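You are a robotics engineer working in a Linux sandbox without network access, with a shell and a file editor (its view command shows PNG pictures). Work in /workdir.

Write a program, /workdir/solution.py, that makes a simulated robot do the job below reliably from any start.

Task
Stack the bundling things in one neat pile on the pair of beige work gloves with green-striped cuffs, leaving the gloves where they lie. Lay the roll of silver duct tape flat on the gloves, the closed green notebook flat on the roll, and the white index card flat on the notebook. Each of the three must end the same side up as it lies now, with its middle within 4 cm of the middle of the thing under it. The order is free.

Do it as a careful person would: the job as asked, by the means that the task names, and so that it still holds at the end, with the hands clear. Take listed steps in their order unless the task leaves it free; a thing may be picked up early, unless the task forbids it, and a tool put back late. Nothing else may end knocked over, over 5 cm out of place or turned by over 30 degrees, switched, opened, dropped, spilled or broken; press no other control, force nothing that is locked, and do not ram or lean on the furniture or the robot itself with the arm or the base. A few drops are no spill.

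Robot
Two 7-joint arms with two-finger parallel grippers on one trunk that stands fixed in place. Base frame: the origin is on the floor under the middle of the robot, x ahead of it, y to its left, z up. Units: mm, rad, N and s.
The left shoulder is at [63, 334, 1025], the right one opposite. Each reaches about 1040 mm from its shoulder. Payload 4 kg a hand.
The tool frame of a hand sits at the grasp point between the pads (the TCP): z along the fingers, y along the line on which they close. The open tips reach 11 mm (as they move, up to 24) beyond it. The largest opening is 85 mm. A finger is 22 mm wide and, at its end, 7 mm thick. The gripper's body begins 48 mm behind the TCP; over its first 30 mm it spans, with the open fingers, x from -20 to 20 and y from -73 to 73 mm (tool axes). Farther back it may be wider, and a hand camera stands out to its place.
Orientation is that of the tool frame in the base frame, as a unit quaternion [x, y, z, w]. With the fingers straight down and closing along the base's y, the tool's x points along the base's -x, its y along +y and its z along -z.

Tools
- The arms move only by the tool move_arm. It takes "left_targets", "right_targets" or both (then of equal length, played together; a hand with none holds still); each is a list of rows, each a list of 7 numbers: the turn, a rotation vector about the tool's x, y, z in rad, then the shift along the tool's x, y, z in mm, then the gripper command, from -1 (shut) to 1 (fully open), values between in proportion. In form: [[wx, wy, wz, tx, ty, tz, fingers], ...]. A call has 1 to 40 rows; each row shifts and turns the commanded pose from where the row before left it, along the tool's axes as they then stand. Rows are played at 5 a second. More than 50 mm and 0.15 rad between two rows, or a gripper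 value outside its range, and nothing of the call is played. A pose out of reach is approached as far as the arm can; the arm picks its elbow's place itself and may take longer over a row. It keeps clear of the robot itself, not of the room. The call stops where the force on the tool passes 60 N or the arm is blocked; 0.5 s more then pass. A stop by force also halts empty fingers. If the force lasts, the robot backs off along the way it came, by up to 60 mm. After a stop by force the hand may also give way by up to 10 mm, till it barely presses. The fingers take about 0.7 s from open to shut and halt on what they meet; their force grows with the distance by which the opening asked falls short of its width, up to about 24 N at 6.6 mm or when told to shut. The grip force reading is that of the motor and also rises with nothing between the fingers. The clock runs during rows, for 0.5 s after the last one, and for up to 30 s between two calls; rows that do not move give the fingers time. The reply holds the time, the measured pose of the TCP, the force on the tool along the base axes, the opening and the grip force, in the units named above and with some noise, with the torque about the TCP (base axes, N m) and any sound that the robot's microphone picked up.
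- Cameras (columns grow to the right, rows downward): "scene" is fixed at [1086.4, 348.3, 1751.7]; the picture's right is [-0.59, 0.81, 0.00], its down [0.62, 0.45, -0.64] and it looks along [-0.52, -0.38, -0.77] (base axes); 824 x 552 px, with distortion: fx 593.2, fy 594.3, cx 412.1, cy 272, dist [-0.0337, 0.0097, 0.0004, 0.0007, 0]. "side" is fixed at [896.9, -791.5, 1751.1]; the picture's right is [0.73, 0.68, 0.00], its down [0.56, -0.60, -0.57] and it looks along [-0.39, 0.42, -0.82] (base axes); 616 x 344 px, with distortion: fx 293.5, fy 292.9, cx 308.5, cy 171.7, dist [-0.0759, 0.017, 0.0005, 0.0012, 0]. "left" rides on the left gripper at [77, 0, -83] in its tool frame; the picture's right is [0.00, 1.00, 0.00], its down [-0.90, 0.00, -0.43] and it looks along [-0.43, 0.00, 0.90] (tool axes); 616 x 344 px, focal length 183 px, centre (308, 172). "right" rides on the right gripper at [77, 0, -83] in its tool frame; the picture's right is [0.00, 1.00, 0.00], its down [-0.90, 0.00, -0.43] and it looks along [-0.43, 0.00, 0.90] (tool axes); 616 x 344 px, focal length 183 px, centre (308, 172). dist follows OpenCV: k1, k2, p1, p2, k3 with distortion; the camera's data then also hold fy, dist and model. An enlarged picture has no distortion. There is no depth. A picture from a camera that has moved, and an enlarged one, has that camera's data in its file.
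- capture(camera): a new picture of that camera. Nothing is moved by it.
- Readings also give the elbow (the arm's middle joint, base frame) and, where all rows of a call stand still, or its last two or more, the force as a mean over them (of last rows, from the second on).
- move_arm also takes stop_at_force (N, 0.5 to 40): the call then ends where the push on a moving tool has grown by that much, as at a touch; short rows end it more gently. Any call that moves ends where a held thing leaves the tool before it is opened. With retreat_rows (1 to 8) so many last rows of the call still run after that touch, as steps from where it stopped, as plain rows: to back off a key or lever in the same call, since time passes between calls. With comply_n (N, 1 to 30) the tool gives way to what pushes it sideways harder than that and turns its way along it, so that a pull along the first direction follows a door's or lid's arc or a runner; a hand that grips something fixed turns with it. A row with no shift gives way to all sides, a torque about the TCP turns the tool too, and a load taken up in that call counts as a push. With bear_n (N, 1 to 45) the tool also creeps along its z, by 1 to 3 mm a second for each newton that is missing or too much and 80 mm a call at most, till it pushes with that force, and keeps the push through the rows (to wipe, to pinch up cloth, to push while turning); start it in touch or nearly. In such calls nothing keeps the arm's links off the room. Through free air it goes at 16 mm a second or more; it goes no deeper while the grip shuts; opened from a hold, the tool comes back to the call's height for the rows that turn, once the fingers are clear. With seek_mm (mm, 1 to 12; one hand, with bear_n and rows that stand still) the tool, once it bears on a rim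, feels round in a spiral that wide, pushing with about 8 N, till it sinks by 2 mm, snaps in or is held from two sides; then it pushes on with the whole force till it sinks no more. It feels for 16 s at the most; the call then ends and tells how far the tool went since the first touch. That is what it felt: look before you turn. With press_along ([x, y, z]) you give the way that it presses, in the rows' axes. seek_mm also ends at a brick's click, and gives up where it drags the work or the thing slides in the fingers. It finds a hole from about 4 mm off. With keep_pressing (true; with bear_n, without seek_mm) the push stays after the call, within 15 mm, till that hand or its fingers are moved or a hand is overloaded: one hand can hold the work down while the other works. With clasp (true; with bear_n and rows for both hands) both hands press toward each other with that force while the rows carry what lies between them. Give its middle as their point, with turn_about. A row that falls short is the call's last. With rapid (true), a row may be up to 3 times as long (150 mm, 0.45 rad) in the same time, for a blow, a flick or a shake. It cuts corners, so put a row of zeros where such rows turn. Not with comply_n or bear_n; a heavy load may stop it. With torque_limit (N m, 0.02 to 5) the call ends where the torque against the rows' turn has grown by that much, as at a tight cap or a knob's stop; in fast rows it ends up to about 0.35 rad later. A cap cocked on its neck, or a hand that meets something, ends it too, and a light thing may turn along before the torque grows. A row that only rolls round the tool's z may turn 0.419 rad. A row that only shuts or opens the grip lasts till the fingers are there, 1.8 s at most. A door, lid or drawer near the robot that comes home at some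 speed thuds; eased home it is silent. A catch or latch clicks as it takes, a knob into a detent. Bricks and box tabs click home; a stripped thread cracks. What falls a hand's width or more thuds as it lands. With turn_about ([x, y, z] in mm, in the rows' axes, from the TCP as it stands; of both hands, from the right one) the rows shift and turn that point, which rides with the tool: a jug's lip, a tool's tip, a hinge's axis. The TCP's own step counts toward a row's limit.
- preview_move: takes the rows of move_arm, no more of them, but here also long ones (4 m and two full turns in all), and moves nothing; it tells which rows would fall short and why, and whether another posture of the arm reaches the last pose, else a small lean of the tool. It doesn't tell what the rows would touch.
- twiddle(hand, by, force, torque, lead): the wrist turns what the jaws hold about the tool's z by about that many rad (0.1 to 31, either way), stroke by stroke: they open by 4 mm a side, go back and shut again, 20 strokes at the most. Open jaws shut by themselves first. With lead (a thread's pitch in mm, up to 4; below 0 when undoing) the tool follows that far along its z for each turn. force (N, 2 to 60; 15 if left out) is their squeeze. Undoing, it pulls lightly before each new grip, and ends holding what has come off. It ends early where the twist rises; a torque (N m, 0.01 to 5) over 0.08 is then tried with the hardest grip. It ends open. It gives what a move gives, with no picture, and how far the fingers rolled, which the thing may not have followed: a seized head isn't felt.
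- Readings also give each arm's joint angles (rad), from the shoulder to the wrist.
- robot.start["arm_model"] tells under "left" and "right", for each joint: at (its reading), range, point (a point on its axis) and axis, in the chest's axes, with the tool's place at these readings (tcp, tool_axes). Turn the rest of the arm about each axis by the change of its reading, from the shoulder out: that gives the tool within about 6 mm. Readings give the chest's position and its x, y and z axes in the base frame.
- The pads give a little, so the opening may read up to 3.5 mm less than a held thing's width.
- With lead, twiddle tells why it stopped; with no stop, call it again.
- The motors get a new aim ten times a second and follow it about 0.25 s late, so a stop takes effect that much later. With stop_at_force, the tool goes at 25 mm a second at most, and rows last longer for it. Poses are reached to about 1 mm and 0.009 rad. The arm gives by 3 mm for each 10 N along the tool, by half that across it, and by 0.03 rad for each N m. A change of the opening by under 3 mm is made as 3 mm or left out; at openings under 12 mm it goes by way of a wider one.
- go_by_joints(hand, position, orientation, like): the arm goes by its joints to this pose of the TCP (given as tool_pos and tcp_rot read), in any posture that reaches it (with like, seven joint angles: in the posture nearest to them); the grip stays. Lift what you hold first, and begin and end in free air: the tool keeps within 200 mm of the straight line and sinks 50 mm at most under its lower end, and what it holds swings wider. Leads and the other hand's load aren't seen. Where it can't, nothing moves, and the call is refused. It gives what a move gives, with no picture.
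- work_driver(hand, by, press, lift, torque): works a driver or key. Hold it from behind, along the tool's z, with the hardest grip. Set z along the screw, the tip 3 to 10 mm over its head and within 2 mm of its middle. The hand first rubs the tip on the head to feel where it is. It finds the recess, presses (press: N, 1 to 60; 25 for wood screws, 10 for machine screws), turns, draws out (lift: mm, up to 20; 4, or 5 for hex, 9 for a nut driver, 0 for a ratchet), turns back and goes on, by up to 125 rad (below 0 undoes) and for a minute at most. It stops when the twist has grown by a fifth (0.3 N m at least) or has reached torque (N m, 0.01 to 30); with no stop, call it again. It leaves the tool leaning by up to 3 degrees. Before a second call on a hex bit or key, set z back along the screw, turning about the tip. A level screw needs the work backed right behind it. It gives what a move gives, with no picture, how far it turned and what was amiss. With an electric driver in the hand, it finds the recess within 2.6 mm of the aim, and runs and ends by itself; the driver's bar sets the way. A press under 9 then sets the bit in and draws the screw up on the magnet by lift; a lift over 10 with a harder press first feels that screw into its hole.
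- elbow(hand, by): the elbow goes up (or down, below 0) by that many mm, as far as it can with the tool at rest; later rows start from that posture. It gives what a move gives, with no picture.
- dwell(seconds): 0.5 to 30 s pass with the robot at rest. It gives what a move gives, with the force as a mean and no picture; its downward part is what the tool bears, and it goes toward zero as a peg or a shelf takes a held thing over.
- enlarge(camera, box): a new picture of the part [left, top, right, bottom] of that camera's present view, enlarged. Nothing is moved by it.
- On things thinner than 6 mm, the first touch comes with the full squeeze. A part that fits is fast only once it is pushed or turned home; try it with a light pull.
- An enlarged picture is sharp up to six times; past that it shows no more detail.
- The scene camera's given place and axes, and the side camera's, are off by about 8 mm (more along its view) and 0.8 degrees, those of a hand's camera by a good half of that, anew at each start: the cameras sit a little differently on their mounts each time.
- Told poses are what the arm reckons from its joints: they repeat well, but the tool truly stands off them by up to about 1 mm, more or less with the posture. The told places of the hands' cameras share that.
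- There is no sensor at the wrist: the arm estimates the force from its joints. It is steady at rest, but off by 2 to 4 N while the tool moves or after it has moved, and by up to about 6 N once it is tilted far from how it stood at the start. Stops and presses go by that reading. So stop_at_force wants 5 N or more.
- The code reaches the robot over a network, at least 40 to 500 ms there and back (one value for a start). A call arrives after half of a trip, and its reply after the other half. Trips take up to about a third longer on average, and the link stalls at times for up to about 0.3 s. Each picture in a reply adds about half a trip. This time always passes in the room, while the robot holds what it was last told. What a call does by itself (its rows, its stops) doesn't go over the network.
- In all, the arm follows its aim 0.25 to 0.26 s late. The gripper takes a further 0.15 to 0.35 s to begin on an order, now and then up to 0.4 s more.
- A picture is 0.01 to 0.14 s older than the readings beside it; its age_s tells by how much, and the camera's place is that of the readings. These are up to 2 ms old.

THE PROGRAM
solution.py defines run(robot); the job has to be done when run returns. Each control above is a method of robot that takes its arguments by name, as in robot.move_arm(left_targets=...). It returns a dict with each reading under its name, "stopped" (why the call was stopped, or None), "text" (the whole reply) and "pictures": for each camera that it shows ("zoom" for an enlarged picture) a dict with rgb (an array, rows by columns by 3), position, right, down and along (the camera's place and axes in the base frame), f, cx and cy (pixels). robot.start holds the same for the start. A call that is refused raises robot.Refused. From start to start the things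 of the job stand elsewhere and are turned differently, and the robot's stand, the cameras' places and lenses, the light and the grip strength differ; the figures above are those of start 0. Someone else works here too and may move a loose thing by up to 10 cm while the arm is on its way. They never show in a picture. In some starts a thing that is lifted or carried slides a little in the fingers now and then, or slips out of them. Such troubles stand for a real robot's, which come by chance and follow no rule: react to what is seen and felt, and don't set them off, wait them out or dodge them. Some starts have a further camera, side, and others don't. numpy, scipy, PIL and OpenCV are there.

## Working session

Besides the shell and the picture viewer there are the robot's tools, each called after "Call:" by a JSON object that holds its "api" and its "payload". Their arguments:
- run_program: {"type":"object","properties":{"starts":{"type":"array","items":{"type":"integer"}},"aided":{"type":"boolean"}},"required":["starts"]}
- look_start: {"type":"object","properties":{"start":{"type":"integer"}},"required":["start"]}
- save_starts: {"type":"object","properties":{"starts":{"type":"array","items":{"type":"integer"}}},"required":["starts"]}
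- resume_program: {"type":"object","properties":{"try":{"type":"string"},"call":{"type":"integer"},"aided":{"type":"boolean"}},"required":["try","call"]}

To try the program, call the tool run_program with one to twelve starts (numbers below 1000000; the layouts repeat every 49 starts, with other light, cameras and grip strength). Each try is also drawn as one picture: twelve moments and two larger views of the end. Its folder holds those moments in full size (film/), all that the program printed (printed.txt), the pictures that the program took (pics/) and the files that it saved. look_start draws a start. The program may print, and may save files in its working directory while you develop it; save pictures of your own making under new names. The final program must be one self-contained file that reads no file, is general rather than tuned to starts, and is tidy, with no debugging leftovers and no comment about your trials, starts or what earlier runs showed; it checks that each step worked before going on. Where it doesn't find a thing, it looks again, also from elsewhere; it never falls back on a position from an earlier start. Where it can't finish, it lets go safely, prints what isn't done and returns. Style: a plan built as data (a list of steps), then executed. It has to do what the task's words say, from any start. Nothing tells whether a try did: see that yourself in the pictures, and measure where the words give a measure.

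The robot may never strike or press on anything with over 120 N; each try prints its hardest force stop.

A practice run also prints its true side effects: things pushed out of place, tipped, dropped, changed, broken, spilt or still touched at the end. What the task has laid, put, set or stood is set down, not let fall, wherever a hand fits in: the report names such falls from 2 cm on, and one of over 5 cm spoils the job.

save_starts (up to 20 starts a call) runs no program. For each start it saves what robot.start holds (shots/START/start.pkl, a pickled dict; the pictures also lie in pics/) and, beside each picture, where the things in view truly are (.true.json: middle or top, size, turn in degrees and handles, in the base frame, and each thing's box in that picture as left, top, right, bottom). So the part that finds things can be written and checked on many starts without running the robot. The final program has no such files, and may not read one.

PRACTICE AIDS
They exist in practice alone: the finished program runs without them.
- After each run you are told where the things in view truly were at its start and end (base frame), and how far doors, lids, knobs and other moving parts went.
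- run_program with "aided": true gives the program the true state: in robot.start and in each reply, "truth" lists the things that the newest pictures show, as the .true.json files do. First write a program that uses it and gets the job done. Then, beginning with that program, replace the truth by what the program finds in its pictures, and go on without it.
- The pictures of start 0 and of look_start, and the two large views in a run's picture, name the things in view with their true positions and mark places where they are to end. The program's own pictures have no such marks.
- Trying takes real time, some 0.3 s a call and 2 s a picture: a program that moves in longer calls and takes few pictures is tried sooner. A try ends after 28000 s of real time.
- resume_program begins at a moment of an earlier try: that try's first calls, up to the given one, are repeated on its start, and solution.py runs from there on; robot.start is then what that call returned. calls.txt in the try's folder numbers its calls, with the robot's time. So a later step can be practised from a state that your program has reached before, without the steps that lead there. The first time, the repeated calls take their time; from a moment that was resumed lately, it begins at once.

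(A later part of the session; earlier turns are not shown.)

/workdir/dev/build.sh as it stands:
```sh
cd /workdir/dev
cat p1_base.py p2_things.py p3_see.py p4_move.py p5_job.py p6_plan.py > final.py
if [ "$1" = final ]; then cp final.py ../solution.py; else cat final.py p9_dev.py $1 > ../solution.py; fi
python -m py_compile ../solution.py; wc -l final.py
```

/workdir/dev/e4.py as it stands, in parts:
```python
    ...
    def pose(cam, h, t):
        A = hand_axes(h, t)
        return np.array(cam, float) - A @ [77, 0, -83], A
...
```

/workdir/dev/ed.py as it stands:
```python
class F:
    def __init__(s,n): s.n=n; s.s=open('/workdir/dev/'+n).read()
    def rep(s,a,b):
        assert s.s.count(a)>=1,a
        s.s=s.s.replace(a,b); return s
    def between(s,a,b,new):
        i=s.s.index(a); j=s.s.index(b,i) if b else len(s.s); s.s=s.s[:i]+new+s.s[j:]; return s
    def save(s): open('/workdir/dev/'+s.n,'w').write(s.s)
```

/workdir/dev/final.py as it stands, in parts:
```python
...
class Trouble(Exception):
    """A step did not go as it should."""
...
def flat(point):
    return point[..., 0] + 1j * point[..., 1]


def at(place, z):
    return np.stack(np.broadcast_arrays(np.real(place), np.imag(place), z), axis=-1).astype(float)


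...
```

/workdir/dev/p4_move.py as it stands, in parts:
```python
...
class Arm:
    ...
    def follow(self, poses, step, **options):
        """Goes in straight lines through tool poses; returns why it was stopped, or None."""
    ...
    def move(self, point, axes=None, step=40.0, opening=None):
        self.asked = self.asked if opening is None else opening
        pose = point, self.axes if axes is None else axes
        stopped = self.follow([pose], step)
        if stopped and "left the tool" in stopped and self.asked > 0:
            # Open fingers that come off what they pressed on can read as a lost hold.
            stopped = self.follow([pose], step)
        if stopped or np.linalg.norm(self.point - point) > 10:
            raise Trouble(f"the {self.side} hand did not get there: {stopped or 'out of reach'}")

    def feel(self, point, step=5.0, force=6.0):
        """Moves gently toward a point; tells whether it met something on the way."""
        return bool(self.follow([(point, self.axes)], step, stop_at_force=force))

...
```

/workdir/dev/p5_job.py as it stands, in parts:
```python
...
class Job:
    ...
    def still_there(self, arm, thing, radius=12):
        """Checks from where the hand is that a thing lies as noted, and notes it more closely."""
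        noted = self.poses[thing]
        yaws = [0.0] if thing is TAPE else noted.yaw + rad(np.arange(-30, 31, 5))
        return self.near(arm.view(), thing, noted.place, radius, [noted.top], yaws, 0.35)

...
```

```bash
cd /workdir/dev && cat p5_job.py
```

```text
# ---------------------------------------------------------------- the job

SURVEY = ((520 + 350j, 1230, 0, 28), (660 + 260j, 1100, -70, 8), (700 + 440j, 1050, 0, 8), (660 + 380j, 1100, 70, 8))
BELOW = {TAPE: GLOVES, NOTEBOOK: TAPE, CARD: NOTEBOOK}
PILE_TOP = {GLOVES: BENCH + 26, TAPE: BENCH + 74, NOTEBOOK: BENCH + 87, CARD: BENCH + 89}
SURE_FIT = {GLOVES: 0.5, TAPE: 0.6, NOTEBOOK: 0.42, CARD: 0.62}
CLEAR = BENCH + 160
PILE_DEPTH = 315.0
WALL = 48.0
SAFE_TILT = rad(32)


@dataclass(frozen=True)
class Handling:
    """How a flat thing is slid to the edge, pinched there and laid."""
    side: str  # the hand that does it
    spread: float  # the opening of the fingers that press on it
    berths: tuple  # the stretch of the edge where the level hand has room
    lane: float  # how far behind the edge it is turned
    inset: float  # how far behind the edge its middle ends
    yaw: float  # the way its length points there
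    skew: float  # the angle from the level hand's heading to its length
    bite: float  # how far the fingers reach over it
    held: float  # the least opening that shows it in the fingers
    margin: float  # the room between the lower finger and what it is laid on
    sink: float  # how far the hand may go on below the height at which it should touch


HANDLING = {
    NOTEBOOK: Handling("right", OPEN, (-640, -370), lane=75, inset=41, yaw=rad(38), skew=0.0, bite=32, held=7.0,
                       margin=6, sink=10),
    CARD: Handling("left", 36, (320, 510), lane=55, inset=23, yaw=rad(-23), skew=rad(20), bite=17, held=0.8,
                   margin=12, sink=-3),
}


def gap(points, thing, pose):
    """How far points lie outside a thing's outline."""
    if thing is TAPE:
        return np.abs(points - pose.place) - thing.width / 2
    local = (points - pose.place) * unit(-pose.yaw)
    dx, dy = np.abs(local.real) - thing.length / 2, np.abs(local.imag) - thing.width / 2
    return np.hypot(np.maximum(dx, 0), np.maximum(dy, 0)) + np.minimum(np.maximum(dx, dy), 0)


class Job:
    """What is known of the bench, and the actions of the plan."""

    def __init__(self, robot):
        self.robot = robot
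        readings = dict(robot.start)
        self.arms = {side: Arm(robot, readings, side) for side in ("left", "right")}
        self.edges = {}
        self.poses = {}
        self.load = None
        self.way_back = []

    # Getting about

    @property
    def edge(self):
        return float(np.mean(list(self.edges.values())))

    def other(self, arm):
        return next(each for each in self.arms.values() if each is not arm)

    def nearest(self, place):
        return min(self.arms.values(), key=lambda arm: abs(place - flat(arm.shoulder)))

    def rise(self, arm):
        """Up to a height that clears the pile, and out from under the flaps of the cartons at the back."""
        x, y, z = arm.point
        if z < CLEAR - 5:
            arm.move(np.array([min(x, self.edge + 270), y, CLEAR]), step=25)

    def descend(self, arm, point, axes, opening):
        """Down to a point over a thing, coming from the front where the cartons are near."""
        if point[0] > self.edge + 280 and arm.point[2] > CLEAR:
            arm.move(np.array([self.edge + 250, point[1], point[2] + 50]), axes, opening=opening)
        arm.move(point, axes, step=30, opening=opening)

    def park(self, arm):
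        if np.linalg.norm(arm.point - arm.home[0]) < 10:
            return
        if arm.level:
            arm.move(at(flat(arm.point), max(arm.point[2], arm.level_home[0][2])), step=30)
            arm.move(*arm.level_home)
            arm.swing(level=False)
        else:
            self.rise(arm)
            arm.move(*arm.home, opening=OPEN)

    def look_at(self, arm, place, top):
        """Brings a hand's camera over a place and takes a picture."""
        if not self.other(arm).level:
            self.park(self.other(arm))
        if arm.level:
            self.park(arm)
        self.rise(arm)
        heading = np.clip(arm.bearing(place), -0.6, 0.6)
        back = max(10, abs(place - flat(arm.shoulder)) - 700, place.real - self.edge - 260)
        pose = camera_pose(place - back * unit(heading), top + 380, heading, np.arctan2(back, 380) + rad(6))
        arm.move(*pose, opening=OPEN)
        return arm.view()

    # Finding

    def survey_pose(self, arm, place, z, heading, tilt):
        return camera_pose(complex(place.real, arm.sign * place.imag), z, arm.sign * rad(heading), rad(tilt))

    def anywhere(self, view, thing):
        """The best match on the whole bench."""
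        top = BENCH + thing.height
        yaws = np.arange(0, thing.period, rad(10 if thing is GLOVES else 6))
        return match(view, thing, top, complex(self.edge, -830), complex(self.edge + 480, 680), 4.0, yaws)

    def near(self, view, thing, place, radius, tops, yaws, in_sight):
        """Notes the thing's pose near a place, at the likeliest of some heights, if the match is a sure one."""
        cover = self.poses.get(TAPE) if thing is GLOVES else None
        found = [search(view, thing, top, place, radius, yaws, in_sight=in_sight, cover=cover) for top in tops]
        best = max(found, key=lambda pose: pose.fit)
        if best.fit > SURE_FIT[thing]:
            self.poses[thing] = best
        return best.fit > SURE_FIT[thing]

    def survey(self):
        """Finds the bench's edge and the things, and corrects each hand camera by its pictures of the bench."""
        views = {}
        for arm in self.arms.values():
            arm.swing(level=False)
        for arm in self.arms.values():
            arm.fingers(OPEN)
            views[arm] = [arm.view()]
            for lookout in SURVEY:
                arm.move(*self.survey_pose(arm, *lookout))
                views[arm].append(arm.view())
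            arm.move(*arm.home)
            self.edges[arm] = find_edge(views[arm], 400 * arm.sign)
        for thing in (GLOVES, TAPE, NOTEBOOK, CARD):
            found = [self.anywhere(view, thing) for arm in views for view in views[arm][:2]]
            self.poses[thing] = max(found, key=lambda pose: pose.fit)
        for arm in views:
            middle = 300 * arm.sign
            places = lattice(complex(self.edge - 20, middle - 450), complex(self.edge + 420, middle + 450), 2.0)
            bare = np.ones(places.shape, bool)
            for thing in (GLOVES, TAPE, NOTEBOOK):
                bare &= gap(places, thing, self.poses[thing]) > 20 + thing.height
            pictures = [view.picture for view in views[arm]]
            arm.fix = calibrate(pictures, places, bare)
            self.edges[arm] = find_edge([View(picture, arm.fix, OPEN) for picture in pictures], 400 * arm.sign)

    def guesses(self, thing):
        """Where a thing may be: where it was last, then wherever the fixed cameras and the lookouts suggest."""
        yield self.poses[thing]
        for camera in ("scene", "side"):
            if camera in self.robot.start["pictures"]:
                yield self.anywhere(View(self.robot.capture(camera=camera)["pictures"][camera]), thing)
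        for arm in self.arms.values():
            for each in self.arms.values():
                self.park(each)
            yield self.anywhere(arm.view(), thing)
            arm.move(*self.survey_pose(arm, *SURVEY[0]))
            yield self.anywhere(arm.view(), thing)

    def find(self, thing, arm=None):
        """Looks at a thing from close by, seeking it if need be, and notes its pose."""
        for guess in self.guesses(thing):
            view = self.look_at(arm or self.nearest(guess.place), guess.place, guess.top)
            if self.near(view, thing, guess.place, 150, self.heights(thing), np.arange(0, thing.period, rad(5)), 0.75):
                return self.poses[thing]
        raise Trouble(f"the {thing.name} cannot be found")

    def heights(self, thing):
        """Where a thing's top may be: on the bench, on the gloves or in its place in the pile."""
        if thing is GLOVES:
            return [BENCH + 18]
        return sorted({BENCH + thing.height, PILE_TOP[GLOVES] + thing.height, PILE_TOP[thing]})

    def still_there(self, arm, thing, radius=12):
        """Checks from where the hand is that a thing lies as noted, and notes it more closely."""
        noted = self.poses[thing]
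        yaws = [0.0] if thing is TAPE else noted.yaw + rad(np.arange(-30, 31, 5))
        return self.near(arm.view(), thing, noted.place, radius, [noted.top], yaws, 0.35)

    def offset(self, thing):
        return abs(self.poses[thing].place - self.poses[BELOW[thing]].place)

    def on_pile(self, thing):
        return self.poses[thing].top > PILE_TOP[thing] - 10 and self.offset(thing) < 70

    def spot_for(self, thing):
        """Where a thing's middle is to go: over the one under it, a little nearer if the cartons are close."""
        place = self.poses[BELOW[thing]].place
        return place if thing is CARD else place - np.clip(place.real - self.edge - PILE_DEPTH, 0, 10)

    # Holding

    def take_hold(self, arm, thing, least):
        arm.fingers(0)
        if arm.opening < least:
            raise Trouble(f"the fingers missed the {thing.name}")
        self.load, self.way_back = (arm, thing, least), [(arm.point, arm.axes)]

    def carry(self, point, axes=None, step=15.0):
        """Moves with the held thing, keeping track of its pose."""
        arm, thing, least = self.load
        pose, before, axes_before = self.poses[thing], arm.point, arm.axes
        try:
            arm.move(point, axes, step)
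        finally:
            turn = np.angle(flat((arm.axes @ axes_before.T)[:, 0]))
            place = flat(arm.point) + (pose.place - flat(before)) * unit(turn)
            self.poses[thing] = Pose(place, pose.yaw + turn, pose.top + arm.point[2] - before[2])
        if arm.opening < least:
            raise Trouble(f"the {thing.name} slipped out of the fingers")
        self.way_back.append((arm.point, arm.axes))

    def release(self, opening):
        arm, self.load = self.load[0], None
        arm.fingers(opening)
        arm.move(arm.point - 60 * arm.axes[:, 2], step=12)

    def recover(self):
        """Sets what is still held back where it was taken from, lets go and parks both arms."""
        if self.load:
            arm, thing, least = self.load
            if arm.opening >= least:
                arm.follow(self.way_back[:0:-1], 15)
                arm.feel(self.way_back[0][0])
            self.release(48)
        for arm in self.arms.values():
            if arm.level and arm.point[2] < PILE_TOP[CARD] + 15:
                arm.fingers(40)
                arm.move(arm.point - 50 * arm.axes[:, 2], step=12)
            self.park(arm)

    # The tape

    def tape_tilt(self, arm, place, goal):
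        return np.maximum(arm.lean(place, BENCH + 35), arm.lean(goal, PILE_TOP[TAPE]))

    def relay(self, arm, goal):
        """A free place to slide the tape to, from which one hand can take it to the goal with little tilt."""
        start = self.poses[TAPE].place
        places = lattice(complex(self.edge + 90, start.imag - 200), complex(start.real + 1, start.imag + 400), 20)
        places = places.ravel()
        paths = start + np.linspace(0.2, 1, 15) * (places[:, None] - start)
        room = np.min([gap(paths, thing, self.poses[thing]) for thing in self.poses if thing is not TAPE], axis=(0, 2))
        onward = np.min([self.tape_tilt(each, places, goal) for each in self.arms.values()], axis=0)
        cost = (np.abs(places - start) + 20 * np.maximum(TAPE.width / 2 + 15 - room, 0)
                + 2000 * np.maximum(np.maximum(onward, arm.lean(places, BENCH + 35)) - SAFE_TILT + rad(5), 0))
        return places[np.argmin(cost)]

    def grip_tape(self, arm, tilt):
        """Takes the tape by the side of its wall that has more room; returns that side, or None if it has moved."""
        tape = self.poses[TAPE]
        heading = arm.bearing(tape.place)

        def room(side):
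            finger = tape.place + 80j * side * unit(heading)
            gaps = [gap(finger, thing, self.poses[thing]) for thing in (GLOVES, NOTEBOOK)]
            return min(gaps + [25]) - 0.01 * abs(finger.imag)

        side = max((1, -1), key=room)
        axes = hand_axes(heading, tilt)
        wall = WALL * 1j * side * unit(heading)
        self.descend(arm, at(tape.place + wall, tape.top - 13) - 65 * axes[:, 2], axes, 48)
        if not self.still_there(arm, TAPE):
            return None
        grip = at(self.poses[TAPE].place + wall, tape.top - 13)
        arm.move(grip - 55 * axes[:, 2], axes)
        if arm.feel(grip, force=9) and arm.point[2] > tape.top - 5:
            arm.move(arm.point - 40 * axes[:, 2])
            return None
        self.take_hold(arm, TAPE, 12)
        return side

    def lay_tape(self):
        for _ in range(6):
            self.find(TAPE)
            self.find(GLOVES)
            tape = self.poses[TAPE]
            if self.on_pile(TAPE) and self.offset(TAPE) < 24:
                return
            goal = self.spot_for(TAPE)
            arm = min(self.arms.values(), key=lambda each: self.tape_tilt(each, tape.place, goal))
            direct = self.tape_tilt(arm, tape.place, goal) <= SAFE_TILT or tape.top > BENCH + TAPE.height
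            if not direct:
                arm = self.nearest(tape.place)
                goal = self.relay(arm, goal)
            tilt = float(self.tape_tilt(arm, tape.place, goal))
            tape = self.find(TAPE, arm)
            side = self.grip_tape(arm, tilt)
            if side is None:
                continue
            grip = arm.point
            heading = arm.bearing(goal)
            over = goal + WALL * 1j * side * unit(heading)
            landing = grip[2] - tape.top + (PILE_TOP[TAPE] if direct else BENCH + TAPE.height)
            height = landing + (14 if direct else 3)
            self.carry(at(flat(grip), height), step=10)
            self.carry(at(over, height), hand_axes(heading, tilt))
            arm.feel(at(over, landing - 12), step=2)
            self.release(45)
        raise Trouble("the tape does not come to lie on the middle of the gloves")

    # The notebook and the card

    def stroke(self, arm, thing, path, turn=0.0):
        """Presses on a thing's middle and slides it along a path, turning it on the way."""
        pose = self.poses[thing]
        tilt = float(arm.lean(np.r_[pose.place, path], pose.top + 25).max())
        if pose.place.real > self.edge + 280:
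            tilt = max(tilt, rad(24))
        heading = arm.bearing(pose.place) if tilt else -turn / 2
        self.descend(arm, at(pose.place, pose.top + 48), hand_axes(heading, tilt), HANDLING[thing].spread)
        touched = arm.feel(at(pose.place, pose.top - 5))
        if touched and self.still_there(arm, thing):
            shares = np.arange(1, len(path) + 1) / len(path)
            slip = pose.place - self.poses[thing].place
            poses = [(at(place + slip, arm.point[2]), hand_axes(heading + share * turn, tilt))
                     for place, share in zip(path, shares)]
            arm.follow(poses, 12, bear_n=11, press_along=(-UP @ arm.axes).tolist())
            self.poses[thing] = Pose(flat(arm.point) - slip, pose.yaw + 0.8 * turn, pose.top)
        arm.move(at(flat(arm.point), pose.top + 60), step=20)
        if not self.still_there(arm, thing, 35):
            self.find(thing, arm)

    def turning_spot(self, thing):
        """A place near the edge where a thing can be turned without meeting the gloves."""
        handling = HANDLING[thing]
        spots = self.edge + handling.lane + 1j * np.arange(*handling.berths, 10)
        room = gap(spots + 18, GLOVES, self.poses[GLOVES]) - np.hypot(thing.length, thing.width) / 2 - 18
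        return spots[np.argmin(np.abs(spots - self.poses[thing].place) + 30 * np.maximum(25 - room, 0))]

    def toward(self, thing, spot):
        """The end of the next straight stroke on a way to a spot that keeps clear of the gloves."""
        pose = self.poses[thing]
        low, high = sorted((pose.place.imag, spot.imag))
        depth = max(pose.place.real, self.edge + 300)
        vias = np.r_[spot, lattice(complex(spot.real, low - 60), complex(depth, high + 60), 30).ravel()][:, None]
        shares = np.linspace(0.1, 1, 10)
        paths = np.hstack([pose.place + shares * (vias - pose.place), vias + shares * (spot - vias)])
        body = outline(box(thing.length, thing.width), 25)[0] * unit(pose.yaw)
        room = gap(paths[..., None] + body, GLOVES, self.poses[GLOVES]).min(axis=2)
        legs = np.abs(vias - pose.place)[:, 0], np.abs(spot - vias)[:, 0]
        cost = legs[0] + 1.05 * legs[1] + 5 * np.maximum(15 - room, 0).sum(axis=1) + 1000 * (legs[0] < 30)
        step = vias[np.argmin(cost), 0] - pose.place
        return pose.place + step * min(1, 140 / abs(step))

    def slide_to_edge(self, thing):
        """Brings a thing to overhang the edge, with its length along the way that the level hand comes."""
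        handling = HANDLING[thing]
        arm = self.arms[handling.side]
        self.find(thing, arm)
        for _ in range(16):
            pose, spot = self.poses[thing], self.turning_spot(thing)
            turn = wrap(handling.yaw - pose.yaw, np.pi)
            short = pose.place.real - self.edges[arm] - handling.inset
            if abs(pose.place.imag - spot.imag) > 35 or pose.place.real > spot.real + 45:
                self.stroke(arm, thing, [self.toward(thing, spot)])
            elif abs(turn) < rad(7) and abs(short) < 3.5:
                return
            elif abs(turn) < rad(7):
                self.stroke(arm, thing, [pose.place - short])
            elif pose.place.real < spot.real - 12:
                self.stroke(arm, thing, [spot])
            else:
                # A pressed thing turns with the fingers only while it slides, so it is led round in small circles.
                turn = np.clip(turn, -rad(50), rad(50))
                loops = 1 if abs(turn) < rad(28) else 2
                shares = np.arange(1, 12 * loops + 1) / (12 * loops)
                path = pose.place + shares * (spot - pose.place) + 18 * (1 - unit(2 * np.pi * loops * shares))
                self.stroke(arm, thing, path, 1.1 * turn)
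        raise Trouble(f"the {thing.name} does not come to the edge")

    def pick_up(self, thing):
        """Pinches the overhanging end by its faces and lifts the thing in over the bench."""
        handling = HANDLING[thing]
        arm, pose = self.arms[handling.side], self.poses[thing]
        heading = wrap(pose.yaw, np.pi) - handling.skew
        ahead, axes, z = unit(heading), arm.level_axes(heading), BENCH + thing.height / 2
        to_end = thing.length / 2 / np.cos(handling.skew)
        to_edge = (pose.place.real - self.edges[arm] + 4 + FINGER / 2 * abs(ahead.imag)) / ahead.real
        grip = pose.place - (max(to_end - handling.bite, to_edge) + TIP) * ahead
        ready = pose.place - (to_end + 18 + TIP) * ahead
        self.park(arm)
        arm.swing(level=True)
        arm.move(at(ready, BENCH + 130), axes, opening=thing.height + 32)
        arm.move(at(ready, z), axes, step=25)
        arm.move(at(ready + 6 * ahead, z), axes)
        if arm.feel(at(grip, z)):
            arm.move(arm.point - 4 * axes[:, 2])
        self.take_hold(arm, thing, handling.held)
        self.carry(at(grip, z + 16), step=6)
        self.carry(at(grip + 60 * ahead, BENCH + 96), step=10)

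    def bring_over(self, thing, yaw, height, step):
        """Carries the held thing to a height over its place in the pile, or as near to that place as leaves
        the lower finger beside what it is to lie on."""
        arm, pose, below = self.load[0], self.poses[thing], BELOW[thing]
        turn = wrap(yaw - pose.yaw, np.pi)
        heading = np.angle(flat(arm.axes[:, 2])) + turn
        places = self.spot_for(thing) - (pose.place - flat(arm.point)) * unit(turn) - np.arange(120) * unit(yaw)
        corners = places[:, None] + (TIP + np.array([0.5j, -0.5j]) * FINGER) * unit(heading)
        clear = gap(corners, below, self.poses[below]).min(axis=1) > HANDLING[thing].margin
        z = self.poses[below].top + height + thing.height / 2
        if z > arm.point[2] + 2:
            self.carry(at(flat(arm.point), z), step=10)
        self.carry(at(places[np.argmax(clear)], z), arm.level_axes(heading), step)

    def lay(self, thing):
        """Lays the held thing on the pile; the other hand's camera shows how it sits in the fingers."""
        arm = self.load[0]
        yaw = rad(50)
        if thing is CARD:
            yaw = np.clip(wrap(self.poses[NOTEBOOK].yaw - rad(50), np.pi) - rad(40), rad(-55), rad(-25))
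        self.bring_over(thing, yaw, 20, step=15)
        self.still_there(self.other(arm), thing, 45)
        self.bring_over(thing, yaw, 10, step=5)
        arm.feel(arm.point - (10 + HANDLING[thing].sink) * UP, step=1.5, force=5)
        self.release(thing.height + 26)

    def watch_pile(self, thing):
        """Looks again at what a thing is to lie on, with the camera that will watch it being laid."""
        self.find(BELOW[thing], self.other(self.arms[HANDLING[thing].side]))

    def centre(self, thing):
        """Checks that a thing lies on the pile, and slides it to the middle."""
        self.park(self.arms[HANDLING[thing].side])
        for _ in range(4):
            arm = self.nearest(self.poses[BELOW[thing]].place)
            if thing is CARD:
                self.find(NOTEBOOK, arm)
            self.find(thing, arm)
            if not self.on_pile(thing):
                raise Trouble(f"the {thing.name} does not lie on the {BELOW[thing].name}")
            if self.offset(thing) < (14 if thing is CARD else 22):
                return
            self.stroke(arm, thing, [self.poses[BELOW[thing]].place])
        raise Trouble(f"the {thing.name} does not come to the middle")
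```

```bash
cd /workdir && ls runs | tail -12; for d in runs/011_start26 runs/011_start27; do echo == $d; grep -B3 "RECOVER" $d/log.txt | cut -c1-260 | head -40; done
```

```text
007_start34
007_start37
007_start8
008_start3
009_start0
010_start0
011_start1
011_start26
011_start27
011_start3
011_start34
011_start37
== runs/011_start26
SEE#33 card still_there<stroke<sli (836,555) 80d top=722 fit=1.10 e=(-1,0,0) z=720-722 t=0 
#34 73s l stroke<slide_to_edge p=[702.3 523.  747.4] z=[ 40.8  11.5 -90.6] F=[ 4.   0.3 11.3] o=36.6 elb=1269 q=[-0.2  0.9  0.2  1.5 -0.6  0.3  0.5] 
#35 74s l move<stroke<slide_to_edge p=[697.6 521.4 771.5] z=[ 39.2  10.8 -91.4] F=[-0.2 -0.8 -0.3] o=36.3 elb=1285 q=[-0.2  0.9  0.2  1.5 -0.5  0.4  0.5] 
RECOVER the left hand did not get there: out of reach
--
SEE#42 card still_there<stroke<sli (711,527) 81d top=722 fit=1.04 e=(-1,0,0) z=720-722 t=0 
#43 89s l stroke<slide_to_edge p=[597.9 501.3 745. ] z=[   1.4    0.4 -100. ] F=[ 4.1  1.  11.4] o=35.9 elb=1274 q=[-0.2  0.9  0.2  1.4 -0.2  0.8  0.5] 
#44 90s l move<stroke<slide_to_edge p=[594.6 498.4 772.3] z=[   0.2   -0.  -100. ] F=[ 0.4  0.7 -0.5] o=35.1 elb=1289 q=[-0.2  0.9  0.2  1.4 -0.2  0.9  0.5] 
RECOVER the left hand did not get there: out of reach
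--
SEE#71 card still_there<stroke<sli (596,463) -53d top=722 fit=1.12 e=(0,-0,-1) z=720-722 t=0 
#72 135s l stroke<slide_to_edge p=[597.6 464.4 744.7] z=[   1.4    0.4 -100. ] F=[ 0.6  4.2 12.1] o=36.3 elb=1281 q=[-0.2  0.9  0.1  1.5 -0.2  0.8  0.1] 
#73 136s l move<stroke<slide_to_edge p=[593.5 460.7 773.6] z=[   0.4   -0.1 -100. ] F=[-0.3 -0.8 -0.3] o=35.1 elb=1298 q=[-0.2  0.9  0.1  1.5 -0.1  0.8  0.1] 
RECOVER the left hand did not get there: out of reach
--
SEE#119 notebook still_there<stroke<sli (612,-561) -65d top=733 fit=0.91 e=(4,-2,0) z=720-733 t=0 
#120 208s r stroke<slide_to_edge p=[ 617.4 -556.   743. ] z=[   1.2    0.5 -100. ] F=[2.8 2.5 8.9] o=85.8 elb=1244 q=[-0.2  1.   0.3  1.3 -0.4  0.9  0.2] 
#121 209s r move<stroke<slide_to_edge p=[ 612.2 -557.3  783.4] z=[   0.2   -0.  -100. ] F=[-0.9 -0.7 -1.1] o=85.1 elb=1267 q=[-0.2  1.   0.3  1.3 -0.3  1.   0.1] 
RECOVER the right hand did not get there: out of reach
--
SEE#130 notebook still_there<stroke<sli (618,-555) 63d top=733 fit=0.98 e=(2,-2,0) z=720-733 t=0 
#131 225s r stroke<slide_to_edge p=[ 618.  -546.3  743. ] z=[   1.5    0.6 -100. ] F=[ 1.3  1.9 11.5] o=86.6 elb=1251 q=[-0.3  1.   0.2  1.3 -0.2  0.9  0.3] 
#132 227s r move<stroke<slide_to_edge p=[ 613.9 -548.6  783.2] z=[   0.4   -0.2 -100. ] F=[ 0.6 -0.3 -0.3] o=85.1 elb=1273 q=[-0.3  0.9  0.2  1.3 -0.2  1.   0.3] 
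RECOVER the right hand did not get there: out of reach
--
SEE#216 notebook find<centre (855,-62) 50d top=807 fit=0.71 e=(0,0,0) z=794-807 t=0 
#217 397s r move<look_at<find<centre p=[ 686.9 -112.  1081.5] z=[ 42.7  14.6 -89.2] F=[ 0.4 -0.7 -2.4] o=85.1 elb=1383 q=[ 0.1  0.6 -0.4  1.1  0.3  1.  -0.2] 
SEE#218 card find<centre (848,-53) -40d top=809 fit=0.98 e=(0,1,0) z=807-810 t=0 
RECOVER None
== runs/011_start27
SEE#32 card still_there<stroke<sli (830,525) 44d top=722 fit=0.96 e=(0,-1,1) z=720-722 t=0 
#33 78s l stroke<slide_to_edge p=[692.4 510.5 747.3] z=[ 41.3  10.1 -90.5] F=[ 2.3 -1.1  8.9] o=36.8 elb=1277 q=[-0.3  0.9 -0.   1.6  0.   0.2  0. ] 
#34 79s l move<stroke<slide_to_edge p=[688.  509.6 772.5] z=[ 39.5   9.5 -91.4] F=[-2.8  0.8 -2.9] o=36.3 elb=1294 q=[-0.3  0.9 -0.   1.6  0.   0.3  0. ] 
RECOVER the left hand did not get there: out of reach
--
SEE#214 card still_there<stroke<cen (774,125) -42d top=809 fit=1.06 e=(-0,-1,0) z=807-810 t=0 
#215 472s l stroke<centre p=[804.4 100.7 834.1] z=[ 27.3  -7.5 -95.9] F=[-5.3  1.4  8. ] o=37.2 elb=1194 q=[ 0.3  1.2 -0.2  0.6  0.2  1.1 -0.1] 
#216 474s l move<stroke<centre p=[803.3  99.  859. ] z=[ 26.9  -7.6 -96. ] F=[-0.7 -1.3 -0.6] o=35.9 elb=1201 q=[ 0.3  1.1 -0.2  0.6  0.2  1.1 -0.1] 
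RECOVER the left hand did not get there: out of reach
--
SEE#223 notebook find<centre (805,98) 49d top=807 fit=0.72 e=(0,-0,0) z=794-807 t=0 
#224 492s l move<look_at<find<centre p=[ 681.1  144.2 1087.4] z=[ 29.   -9.  -95.3] F=[-1.  -0.1 -2.1] o=85.3 elb=1365 q=[ 0.1  0.6 -0.4  0.9  0.2  1.3 -0.1] 
SEE#225 card find<centre (800,106) -41d top=809 fit=0.89 e=(0,-0,0) z=807-810 t=0 
RECOVER None
```

```bash
cd /workdir/dev && python - <<'E'
from ed import F
F('p4_move.py').between('''        stopped = self.follow([pose], step)
        if stopped and "left''','''    def feel(''','''        # A hand that comes off what it pressed on ends short by the arm's give, and open fingers can then read
        # as a lost hold. Both are made good by going on.
        for _ in range(3):
            stopped = self.follow([pose], step)
            if not stopped and np.linalg.norm(self.point - point) < 10:
                return
            if stopped and not (self.asked > 0 and "left the tool" in stopped):
                break
        raise Trouble(f"the {self.side} hand did not get there: {stopped or 'out of reach'}")

''').save()
F('p5_job.py').rep('''        touched = arm.feel(at(pose.place, pose.top - 5))
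        if touched and self.still_there(arm, thing):
''','''        on_it = arm.feel(at(pose.place, pose.top - 5)) and self.still_there(arm, thing)
        if on_it:
''').rep('''        arm.move(at(flat(arm.point), pose.top + 60), step=20)
        if not self.still_there(arm, thing, 35):
''','''        arm.move(at(flat(arm.point), pose.top + 60), step=20)
        if not (on_it and self.still_there(arm, thing, 35)):
''').save()
E
sh build.sh
```

```text
970 final.py
```

Call:
{"api": "run_program", "payload": {"starts": [2,4,5,6,7,8,9,10,11,12], "aided": true}}

```text
start 2: the program ran to its end; ended at 401 s after 192 calls; force stops 0; side effects: none; picture: runs/012_start2/film.png
truly, at the start (base frame, mm): duct tape middle [598.0, -94.0, 744.0], turned -103.0 degrees; work gloves middle [643.0, 206.0, 733.0], turned 134.0 degrees; notebook middle [557.0, -324.0, 726.0], turned 86.0 degrees; bundle card middle [754.0, 552.0, 721.0], turned -143.0 degrees
truly, at the end (base frame, mm): duct tape middle [638.0, 210.0, 770.0], turned -84.0 degrees; work gloves middle [643.0, 206.0, 733.0], turned 134.0 degrees; notebook middle [641.0, 209.0, 801.0], turned 140.0 degrees; bundle card middle [634.0, 217.0, 808.0], turned 140.0 degrees
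truly, parts that move: red carton top front flap turns from 90 (shut) to 0 (open) degrees: -52.1 at the start, -52.1 to -52.1 on the way, -52.1 at the end; green-marked carton top front flap turns from 90 (shut) to 0 (open) degrees: -1 at the start, -1 to -1 on the way, -1 at the end; foil-lined carton top front flap turns from 90 (shut) to 0 (open) degrees: -35 at the start, -35 to -35 on the way, -35 at the end; green-marked carton tape length turns from 0 (shut) to 165 (open) degrees: -90.2 at the start, -90.2 to -90.2 on the way, -90.2 at the end; red carton bottom front flap turns from 90 (shut) to 0 (open) degrees: 89.9 at the start, 89.9 to 89.9 on the way, 89.9 at the end; red carton top right flap turns from 90 (shut) to 0 (open) degrees: 50.2 at the start, 50.2 to 50.2 on the way, 50.2 at the end; red carton top left flap turns from 90 (shut) to 0 (open) degrees: 27 at the start, 27 to 27 on the way, 27 at the end; small carton top front flap turns from 90 (shut) to 0 (open) degrees: 48 at the start, 48 to 48 on the way, 48 at the end
Done: the tape, the notebook and the card lie on the gloves.

start 4: the program ran to its end; ended at 482 s after 223 calls; force stops 0; side effects: none; picture: runs/012_start4/film.png
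truly, at the start (base frame, mm): duct tape middle [674.0, -366.0, 744.0], turned -8.0 degrees; work gloves middle [624.0, 4.0, 733.0], turned -51.0 degrees; notebook middle [582.0, -597.0, 726.0], turned 85.0 degrees; bundle card middle [865.0, 287.0, 721.0], turned -116.0 degrees
truly, at the end (base frame, mm): duct tape middle [632.0, 3.0, 770.0], turned 29.0 degrees; work gloves middle [624.0, 4.0, 733.0], turned -51.0 degrees; notebook middle [634.0, 1.0, 801.0], turned 141.0 degrees; bundle card middle [626.0, 10.0, 808.0], turned 140.0 degrees
truly, parts that move: red carton top front flap turns from 90 (shut) to 0 (open) degrees: -52.1 at the start, -52.1 to -52.1 on the way, -52.1 at the end; green-marked carton top front flap turns from 90 (shut) to 0 (open) degrees: -1 at the start, -1 to -1 on the way, -1 at the end; foil-lined carton top front flap turns from 90 (shut) to 0 (open) degrees: -35 at the start, -35 to -35 on the way, -35 at the end; red carton top right flap turns from 90 (shut) to 0 (open) degrees: 50.2 at the start, 50.2 to 50.2 on the way, 50.2 at the end; green-marked carton tape length turns from 0 (shut) to 165 (open) degrees: -90.2 at the start, -90.2 to -90.2 on the way, -90.2 at the end; red carton tape length turns from 0 (shut) to 165 (open) degrees: -0.1 at the start, -0.1 to -0.1 on the way, -0.1 at the end; red carton top left flap turns from 90 (shut) to 0 (open) degrees: 27 at the start, 27 to 27 on the way, 27 at the end; small carton top front flap turns from 90 (shut) to 0 (open) degrees: 48 at the start, 48 to 48 on the way, 48 at the end
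Trouble in 'lay the tape on the gloves': the right hand did not get there: stopped in row 5 (right hand): the held thing left the tool; the commanded pose is now the measured one
Done: the tape, the notebook and the card lie on the gloves.

start 5: the program ran to its end; ended at 346 s after 187 calls; force stops 0; side effects: none; picture: runs/012_start5/film.png
truly, at the start (base frame, mm): duct tape middle [819.0, -436.0, 744.0], turned -89.0 degrees; work gloves middle [612.0, 140.0, 733.0], turned -170.0 degrees; notebook middle [558.0, -271.0, 726.0], turned -87.0 degrees; bundle card middle [689.0, 394.0, 721.0], turned -92.0 degrees
truly, at the end (base frame, mm): duct tape middle [612.0, 138.0, 770.0], turned -43.0 degrees; work gloves middle [612.0, 140.0, 733.0], turned -170.0 degrees; notebook middle [610.0, 141.0, 801.0], turned -40.0 degrees; bundle card middle [608.0, 148.0, 808.0], turned -41.0 degrees
truly, parts that move: red carton top front flap turns from 90 (shut) to 0 (open) degrees: -52.1 at the start, -52.1 to -52.1 on the way, -52.1 at the end; green-marked carton top front flap turns from 90 (shut) to 0 (open) degrees: -1 at the start, -1 to -1 on the way, -1 at the end; foil-lined carton top front flap turns from 90 (shut) to 0 (open) degrees: -35 at the start, -35 to -35 on the way, -35 at the end; red carton top right flap turns from 90 (shut) to 0 (open) degrees: 50.2 at the start, 50.2 to 50.2 on the way, 50.2 at the end; green-marked carton tape length turns from 0 (shut) to 165 (open) degrees: -90.2 at the start, -90.2 to -90.2 on the way, -90.2 at the end; red carton tape length turns from 0 (shut) to 165 (open) degrees: -0.1 at the start, -0.1 to -0.1 on the way, -0.1 at the end; red carton top left flap turns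 from 90 (shut) to 0 (open) degrees: 27 at the start, 27 to 27 on the way, 27 at the end; small carton top front flap turns from 90 (shut) to 0 (open) degrees: 48 at the start, 48 to 48 on the way, 48 at the end
Done: the tape, the notebook and the card lie on the gloves.

start 6: the program ran to its end; ended at 389 s after 180 calls; force stops 0; side effects: none; picture: runs/012_start6/film.png
truly, at the start (base frame, mm): duct tape middle [826.0, -369.0, 744.0], turned 12.0 degrees; work gloves middle [750.0, -130.0, 733.0], turned -154.0 degrees; notebook middle [644.0, -517.0, 726.0], turned 171.0 degrees; bundle card middle [593.0, 516.0, 721.0], turned -98.0 degrees
truly, at the end (base frame, mm): duct tape middle [749.0, -136.0, 770.0], turned 31.0 degrees; work gloves middle [750.0, -130.0, 733.0], turned -154.0 degrees; notebook middle [753.0, -138.0, 801.0], turned 140.0 degrees; bundle card middle [745.0, -127.0, 808.0], turned -39.0 degrees
truly, parts that move: red carton top front flap turns from 90 (shut) to 0 (open) degrees: -52.1 at the start, -52.1 to -52.1 on the way, -52.1 at the end; green-marked carton top front flap turns from 90 (shut) to 0 (open) degrees: -1 at the start, -1 to -1 on the way, -1 at the end; red carton top right flap turns from 90 (shut) to 0 (open) degrees: 50.2 at the start, 50.2 to 50.2 on the way, 50.2 at the end; red carton tape length turns from 0 (shut) to 165 (open) degrees: -0.1 at the start, -0.1 to -0.1 on the way, -0.1 at the end; red carton bottom front flap turns from 90 (shut) to 0 (open) degrees: 89.9 at the start, 89.9 to 89.9 on the way, 89.9 at the end; red carton top left flap turns from 90 (shut) to 0 (open) degrees: 27 at the start, 27 to 27 on the way, 27 at the end; small carton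 top front flap turns from 90 (shut) to 0 (open) degrees: 48 at the start, 48 to 48 on the way, 48 at the end; plain carton top front flap turns from 90 (shut) to 0 (open) degrees: 2 at the start, 2 to 2 on the way, 2 at the end
Done: the tape, the notebook and the card lie on the gloves.

start 7: the program ran to its end; ended at 359 s after 189 calls; force stops 0; side effects: none; picture: runs/012_start7/film.png
truly, at the start (base frame, mm): duct tape middle [741.0, -407.0, 744.0], turned -14.0 degrees; work gloves middle [588.0, -70.0, 733.0], turned 53.0 degrees; notebook middle [581.0, -663.0, 726.0], turned -17.0 degrees; bundle card middle [652.0, 140.0, 721.0], turned 24.0 degrees
truly, at the end (base frame, mm): duct tape middle [592.0, -65.0, 770.0], turned 20.0 degrees; work gloves middle [588.0, -70.0, 733.0], turned 53.0 degrees; notebook middle [590.0, -63.0, 801.0], turned -40.0 degrees; bundle card middle [590.0, -59.0, 808.0], turned -41.0 degrees
truly, parts that move: red carton top front flap turns from 90 (shut) to 0 (open) degrees: -52.1 at the start, -52.1 to -52.1 on the way, -52.1 at the end; green-marked carton top front flap turns from 90 (shut) to 0 (open) degrees: -1 at the start, -1 to -1 on the way, -1 at the end; red carton top right flap turns from 90 (shut) to 0 (open) degrees: 50.2 at the start, 50.2 to 50.2 on the way, 50.2 at the end; red carton top left flap turns from 90 (shut) to 0 (open) degrees: 27 at the start, 27 to 27 on the way, 27 at the end; red carton bottom front flap turns from 90 (shut) to 0 (open) degrees: 89.9 at the start, 89.9 to 89.9 on the way, 89.9 at the end; foil-lined carton top front flap turns from 90 (shut) to 0 (open) degrees: -35 at the start, -35 to -35 on the way, -35 at the end;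 green-marked carton tape length turns from 0 (shut) to 165 (open) degrees: -90.2 at the start, -90.2 to -90.2 on the way, -90.2 at the end; green-marked carton top left flap turns from 90 (shut) to 0 (open) degrees: 3 at the start, 3 to 3 on the way, 3 at the end
Done: the tape, the notebook and the card lie on the gloves.

start 8: the program ran to its end; ended at 531 s after 340 calls; force stops 0; side effects: none; picture: runs/012_start8/film.png
truly, at the start (base frame, mm): duct tape middle [778.0, -307.0, 744.0], turned 146.0 degrees; work gloves middle [763.0, 67.0, 733.0], turned 132.0 degrees; notebook middle [566.0, -255.0, 726.0], turned -91.0 degrees; bundle card middle [875.0, 314.0, 721.0], turned 112.0 degrees
truly, at the end (base frame, mm): duct tape middle [755.0, 71.0, 770.0], turned 180.0 degrees; work gloves middle [763.0, 67.0, 733.0], turned 132.0 degrees; notebook middle [566.0, -255.0, 726.0], turned -91.0 degrees; bundle card middle [516.0, 319.0, 721.0], turned 154.0 degrees
truly, parts that move: red carton top front flap turns from 90 (shut) to 0 (open) degrees: -52.1 at the start, -52.1 to -52.1 on the way, -52.1 at the end; green-marked carton top front flap turns from 90 (shut) to 0 (open) degrees: -1 at the start, -1 to -1 on the way, -1 at the end; foil-lined carton top front flap turns from 90 (shut) to 0 (open) degrees: -35 at the start, -35 to -35 on the way, -35 at the end; green-marked carton tape length turns from 0 (shut) to 165 (open) degrees: -90.2 at the start, -90.2 to -90.2 on the way, -90.2 at the end; red carton bottom front flap turns from 90 (shut) to 0 (open) degrees: 89.9 at the start, 89.9 to 89.9 on the way, 89.9 at the end; red carton top right flap turns from 90 (shut) to 0 (open) degrees: 50.2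 at the start, 50.2 to 50.2 on the way, 50.2 at the end; red carton top left flap turns from 90 (shut) to 0 (open) degrees: 27 at the start, 27 to 27 on the way, 27 at the end; small carton top front flap turns from 90 (shut) to 0 (open) degrees: 48 at the start, 48 to 48 on the way, 48 at the end
Trouble in 'lay the tape on the gloves': the gloves cannot be found
Trouble in 'lay the tape on the gloves': the gloves cannot be found
Trouble in 'lay the tape on the gloves': the gloves cannot be found
Trouble in 'lay the tape on the gloves': the gloves cannot be found
Trouble in 'lay the tape on the gloves': the gloves cannot be found
Trouble in 'lay the tape on the gloves': the gloves cannot be found
Trouble in 'lay the tape on the gloves': the gloves cannot be found
Trouble in 'lay the tape on the gloves': the gloves cannot be found
Trouble in 'lay the tape on the gloves': the gloves cannot be found
Not done: lay the tape on the gloves; find the notebook; slide the notebook over the edge; look at the tape; pick up the notebook; lay the notebook on the tape; centre the notebook; find the card; slide the card over the edge; look at the notebook; pick up the card; lay the card on the notebook; centre the card; bring the hands clear

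start 9: the program ran to its end; ended at 424 s after 177 calls; force stops 0; side effects: none; picture: runs/012_start9/film.png
truly, at the start (base frame, mm): duct tape middle [737.0, -491.0, 744.0], turned 148.0 degrees; work gloves middle [784.0, 126.0, 733.0], turned -9.0 degrees; notebook middle [560.0, -433.0, 726.0], turned 82.0 degrees; bundle card middle [556.0, 409.0, 721.0], turned 70.0 degrees
truly, at the end (base frame, mm): duct tape middle [784.0, 130.0, 770.0], turned -162.0 degrees; work gloves middle [784.0, 126.0, 733.0], turned -9.0 degrees; notebook middle [786.0, 128.0, 801.0], turned 140.0 degrees; bundle card middle [777.0, 137.0, 808.0], turned 139.0 degrees
truly, parts that move: red carton top front flap turns from 90 (shut) to 0 (open) degrees: -52.1 at the start, -52.1 to -52.1 on the way, -52.1 at the end; green-marked carton top front flap turns from 90 (shut) to 0 (open) degrees: -1 at the start, -1 to -1 on the way, -1 at the end; foil-lined carton top front flap turns from 90 (shut) to 0 (open) degrees: -35 at the start, -35 to -35 on the way, -35 at the end; red carton top right flap turns from 90 (shut) to 0 (open) degrees: 50.2 at the start, 50.2 to 50.2 on the way, 50.2 at the end; green-marked carton tape length turns from 0 (shut) to 165 (open) degrees: -90.2 at the start, -90.2 to -90.2 on the way, -90.2 at the end; red carton tape length turns from 0 (shut) to 165 (open) degrees: -0.1 at the start, -0.1 to -0.1 on the way, -0.1 at the end; red carton top left flap turns from 90 (shut) to 0 (open) degrees: 27 at the start, 27 to 27 on the way, 27 at the end; small carton top front flap turns from 90 (shut) to 0 (open) degrees: 48 at the start, 48 to 48 on the way, 48 at the end
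Done: the tape, the notebook and the card lie on the gloves.

start 10: the program ran to its end; ended at 350 s after 204 calls; force stops 0; side effects: none; picture: runs/012_start10/film.png
truly, at the start (base frame, mm): duct tape middle [765.0, -366.0, 744.0], turned -129.0 degrees; work gloves middle [545.0, -183.0, 733.0], turned -8.0 degrees; notebook middle [550.0, -628.0, 726.0], turned -174.0 degrees; bundle card middle [592.0, 449.0, 721.0], turned -113.0 degrees
truly, at the end (base frame, mm): duct tape middle [544.0, -184.0, 770.0], turned -109.0 degrees; work gloves middle [545.0, -183.0, 733.0], turned -8.0 degrees; notebook middle [546.0, -185.0, 801.0], turned 139.0 degrees; bundle card middle [538.0, -175.0, 808.0], turned -42.0 degrees
truly, parts that move: red carton top front flap turns from 90 (shut) to 0 (open) degrees: -52.1 at the start, -52.1 to -52.1 on the way, -52.1 at the end; green-marked carton top front flap turns from 90 (shut) to 0 (open) degrees: -1 at the start, -1 to -1 on the way, -1 at the end; foil-lined carton top front flap turns from 90 (shut) to 0 (open) degrees: -35 at the start, -35 to -35 on the way, -35 at the end; red carton top right flap turns from 90 (shut) to 0 (open) degrees: 50.2 at the start, 50.2 to 50.2 on the way, 50.2 at the end; green-marked carton tape length turns from 0 (shut) to 165 (open) degrees: -90.2 at the start, -90.2 to -90.2 on the way, -90.2 at the end; red carton bottom front flap turns from 90 (shut) to 0 (open) degrees: 89.9 at the start, 89.9 to 89.9 on the way, 89.9 at the end; green-marked carton top left flap turns from 90 (shut) to 0 (open) degrees: 3 at the start, 3 to 3 on the way, 3 at the end; red carton side panel turns from 0 (shut) to 88 (open) degrees: -0 at the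 start, -0 to -0 on the way, -0 at the end
Done: the tape, the notebook and the card lie on the gloves.

start 11: the program ran to its end; ended at 359 s after 190 calls; force stops 0; side effects: none; picture: runs/012_start11/film.png
truly, at the start (base frame, mm): duct tape middle [653.0, -206.0, 744.0], turned 57.0 degrees; work gloves middle [778.0, 157.0, 733.0], turned -73.0 degrees; notebook middle [564.0, -468.0, 726.0], turned -105.0 degrees; bundle card middle [655.0, 517.0, 721.0], turned -91.0 degrees
truly, at the end (base frame, mm): duct tape middle [786.0, 157.0, 770.0], turned 85.0 degrees; work gloves middle [778.0, 157.0, 733.0], turned -73.0 degrees; notebook middle [784.0, 158.0, 801.0], turned -40.0 degrees; bundle card middle [779.0, 164.0, 808.0], turned -41.0 degrees
truly, parts that move: red carton top front flap turns from 90 (shut) to 0 (open) degrees: -52.1 at the start, -52.1 to -52.1 on the way, -52.1 at the end; green-marked carton top front flap turns from 90 (shut) to 0 (open) degrees: -1 at the start, -1 to -1 on the way, -1 at the end; foil-lined carton top front flap turns from 90 (shut) to 0 (open) degrees: -35 at the start, -35 to -35 on the way, -35 at the end; green-marked carton tape length turns from 0 (shut) to 165 (open) degrees: -90.2 at the start, -90.2 to -90.2 on the way, -90.2 at the end; red carton tape length turns from 0 (shut) to 165 (open) degrees: -0.1 at the start, -0.1 to -0.1 on the way, -0.1 at the end; red carton top right flap turns from 90 (shut) to 0 (open) degrees: 50.2 at the start, 50.2 to 50.2 on the way, 50.2 at the end; red carton top left flap turns from 90 (shut) to 0 (open) degrees: 27 at the start, 27 to 27 on the way, 27 at the end; small carton top front flap turns from 90 (shut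) to 0 (open) degrees: 48 at the start, 48 to 48 on the way, 48 at the end
Done: the tape, the notebook and the card lie on the gloves.

start 12: the program ran to its end; ended at 352 s after 216 calls; force stops 0; side effects: none; picture: runs/012_start12/film.png
truly, at the start (base frame, mm): duct tape middle [734.0, -132.0, 744.0], turned -98.0 degrees; work gloves middle [723.0, 227.0, 733.0], turned -162.0 degrees; notebook middle [727.0, -357.0, 726.0], turned 11.0 degrees; bundle card middle [636.0, 456.0, 721.0], turned 53.0 degrees
truly, at the end (base frame, mm): duct tape middle [734.0, -132.0, 744.0], turned -98.0 degrees; work gloves middle [723.0, 227.0, 733.0], turned -162.0 degrees; notebook middle [727.0, -357.0, 726.0], turned 11.0 degrees; bundle card middle [636.0, 456.0, 721.0], turned 53.0 degrees
truly, parts that move: red carton top front flap turns from 90 (shut) to 0 (open) degrees: -52.1 at the start, -52.1 to -52.1 on the way, -52.1 at the end; green-marked carton top front flap turns from 90 (shut) to 0 (open) degrees: -1 at the start, -1 to -1 on the way, -1 at the end; red carton tape length turns from 0 (shut) to 165 (open) degrees: -0.1 at the start, -0.1 to -0.1 on the way, -0.1 at the end; small carton top front flap turns from 90 (shut) to 0 (open) degrees: 48 at the start, 48 to 48 on the way, 48 at the end; small carton tape length turns from 0 (shut) to 165 (open) degrees: -90.1 at the start, -90.1 to -90.1 on the way, -90.1 at the end
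Trouble in 'look over the bench': the bench's edge is not in sight
Trouble in 'look over the bench': the bench's edge is not in sight
Trouble in 'look over the bench': the bench's edge is not in sight
Trouble in 'look over the bench': the bench's edge is not in sight
Trouble in 'look over the bench': the bench's edge is not in sight
Trouble in 'look over the bench': the bench's edge is not in sight
Trouble in 'look over the bench': the bench's edge is not in sight
Trouble in 'look over the bench': the bench's edge is not in sight
Trouble in 'look over the bench': the bench's edge is not in sight
Not done: look over the bench; find the gloves; get the card ready at the edge; lay the tape on the gloves; find the notebook; slide the notebook over the edge; look at the tape; pick up the notebook; lay the notebook on the tape; centre the notebook; find the card; slide the card over the edge; look at the notebook; pick up the card; lay the card on the notebook; centre the card; bring the hands clear
```

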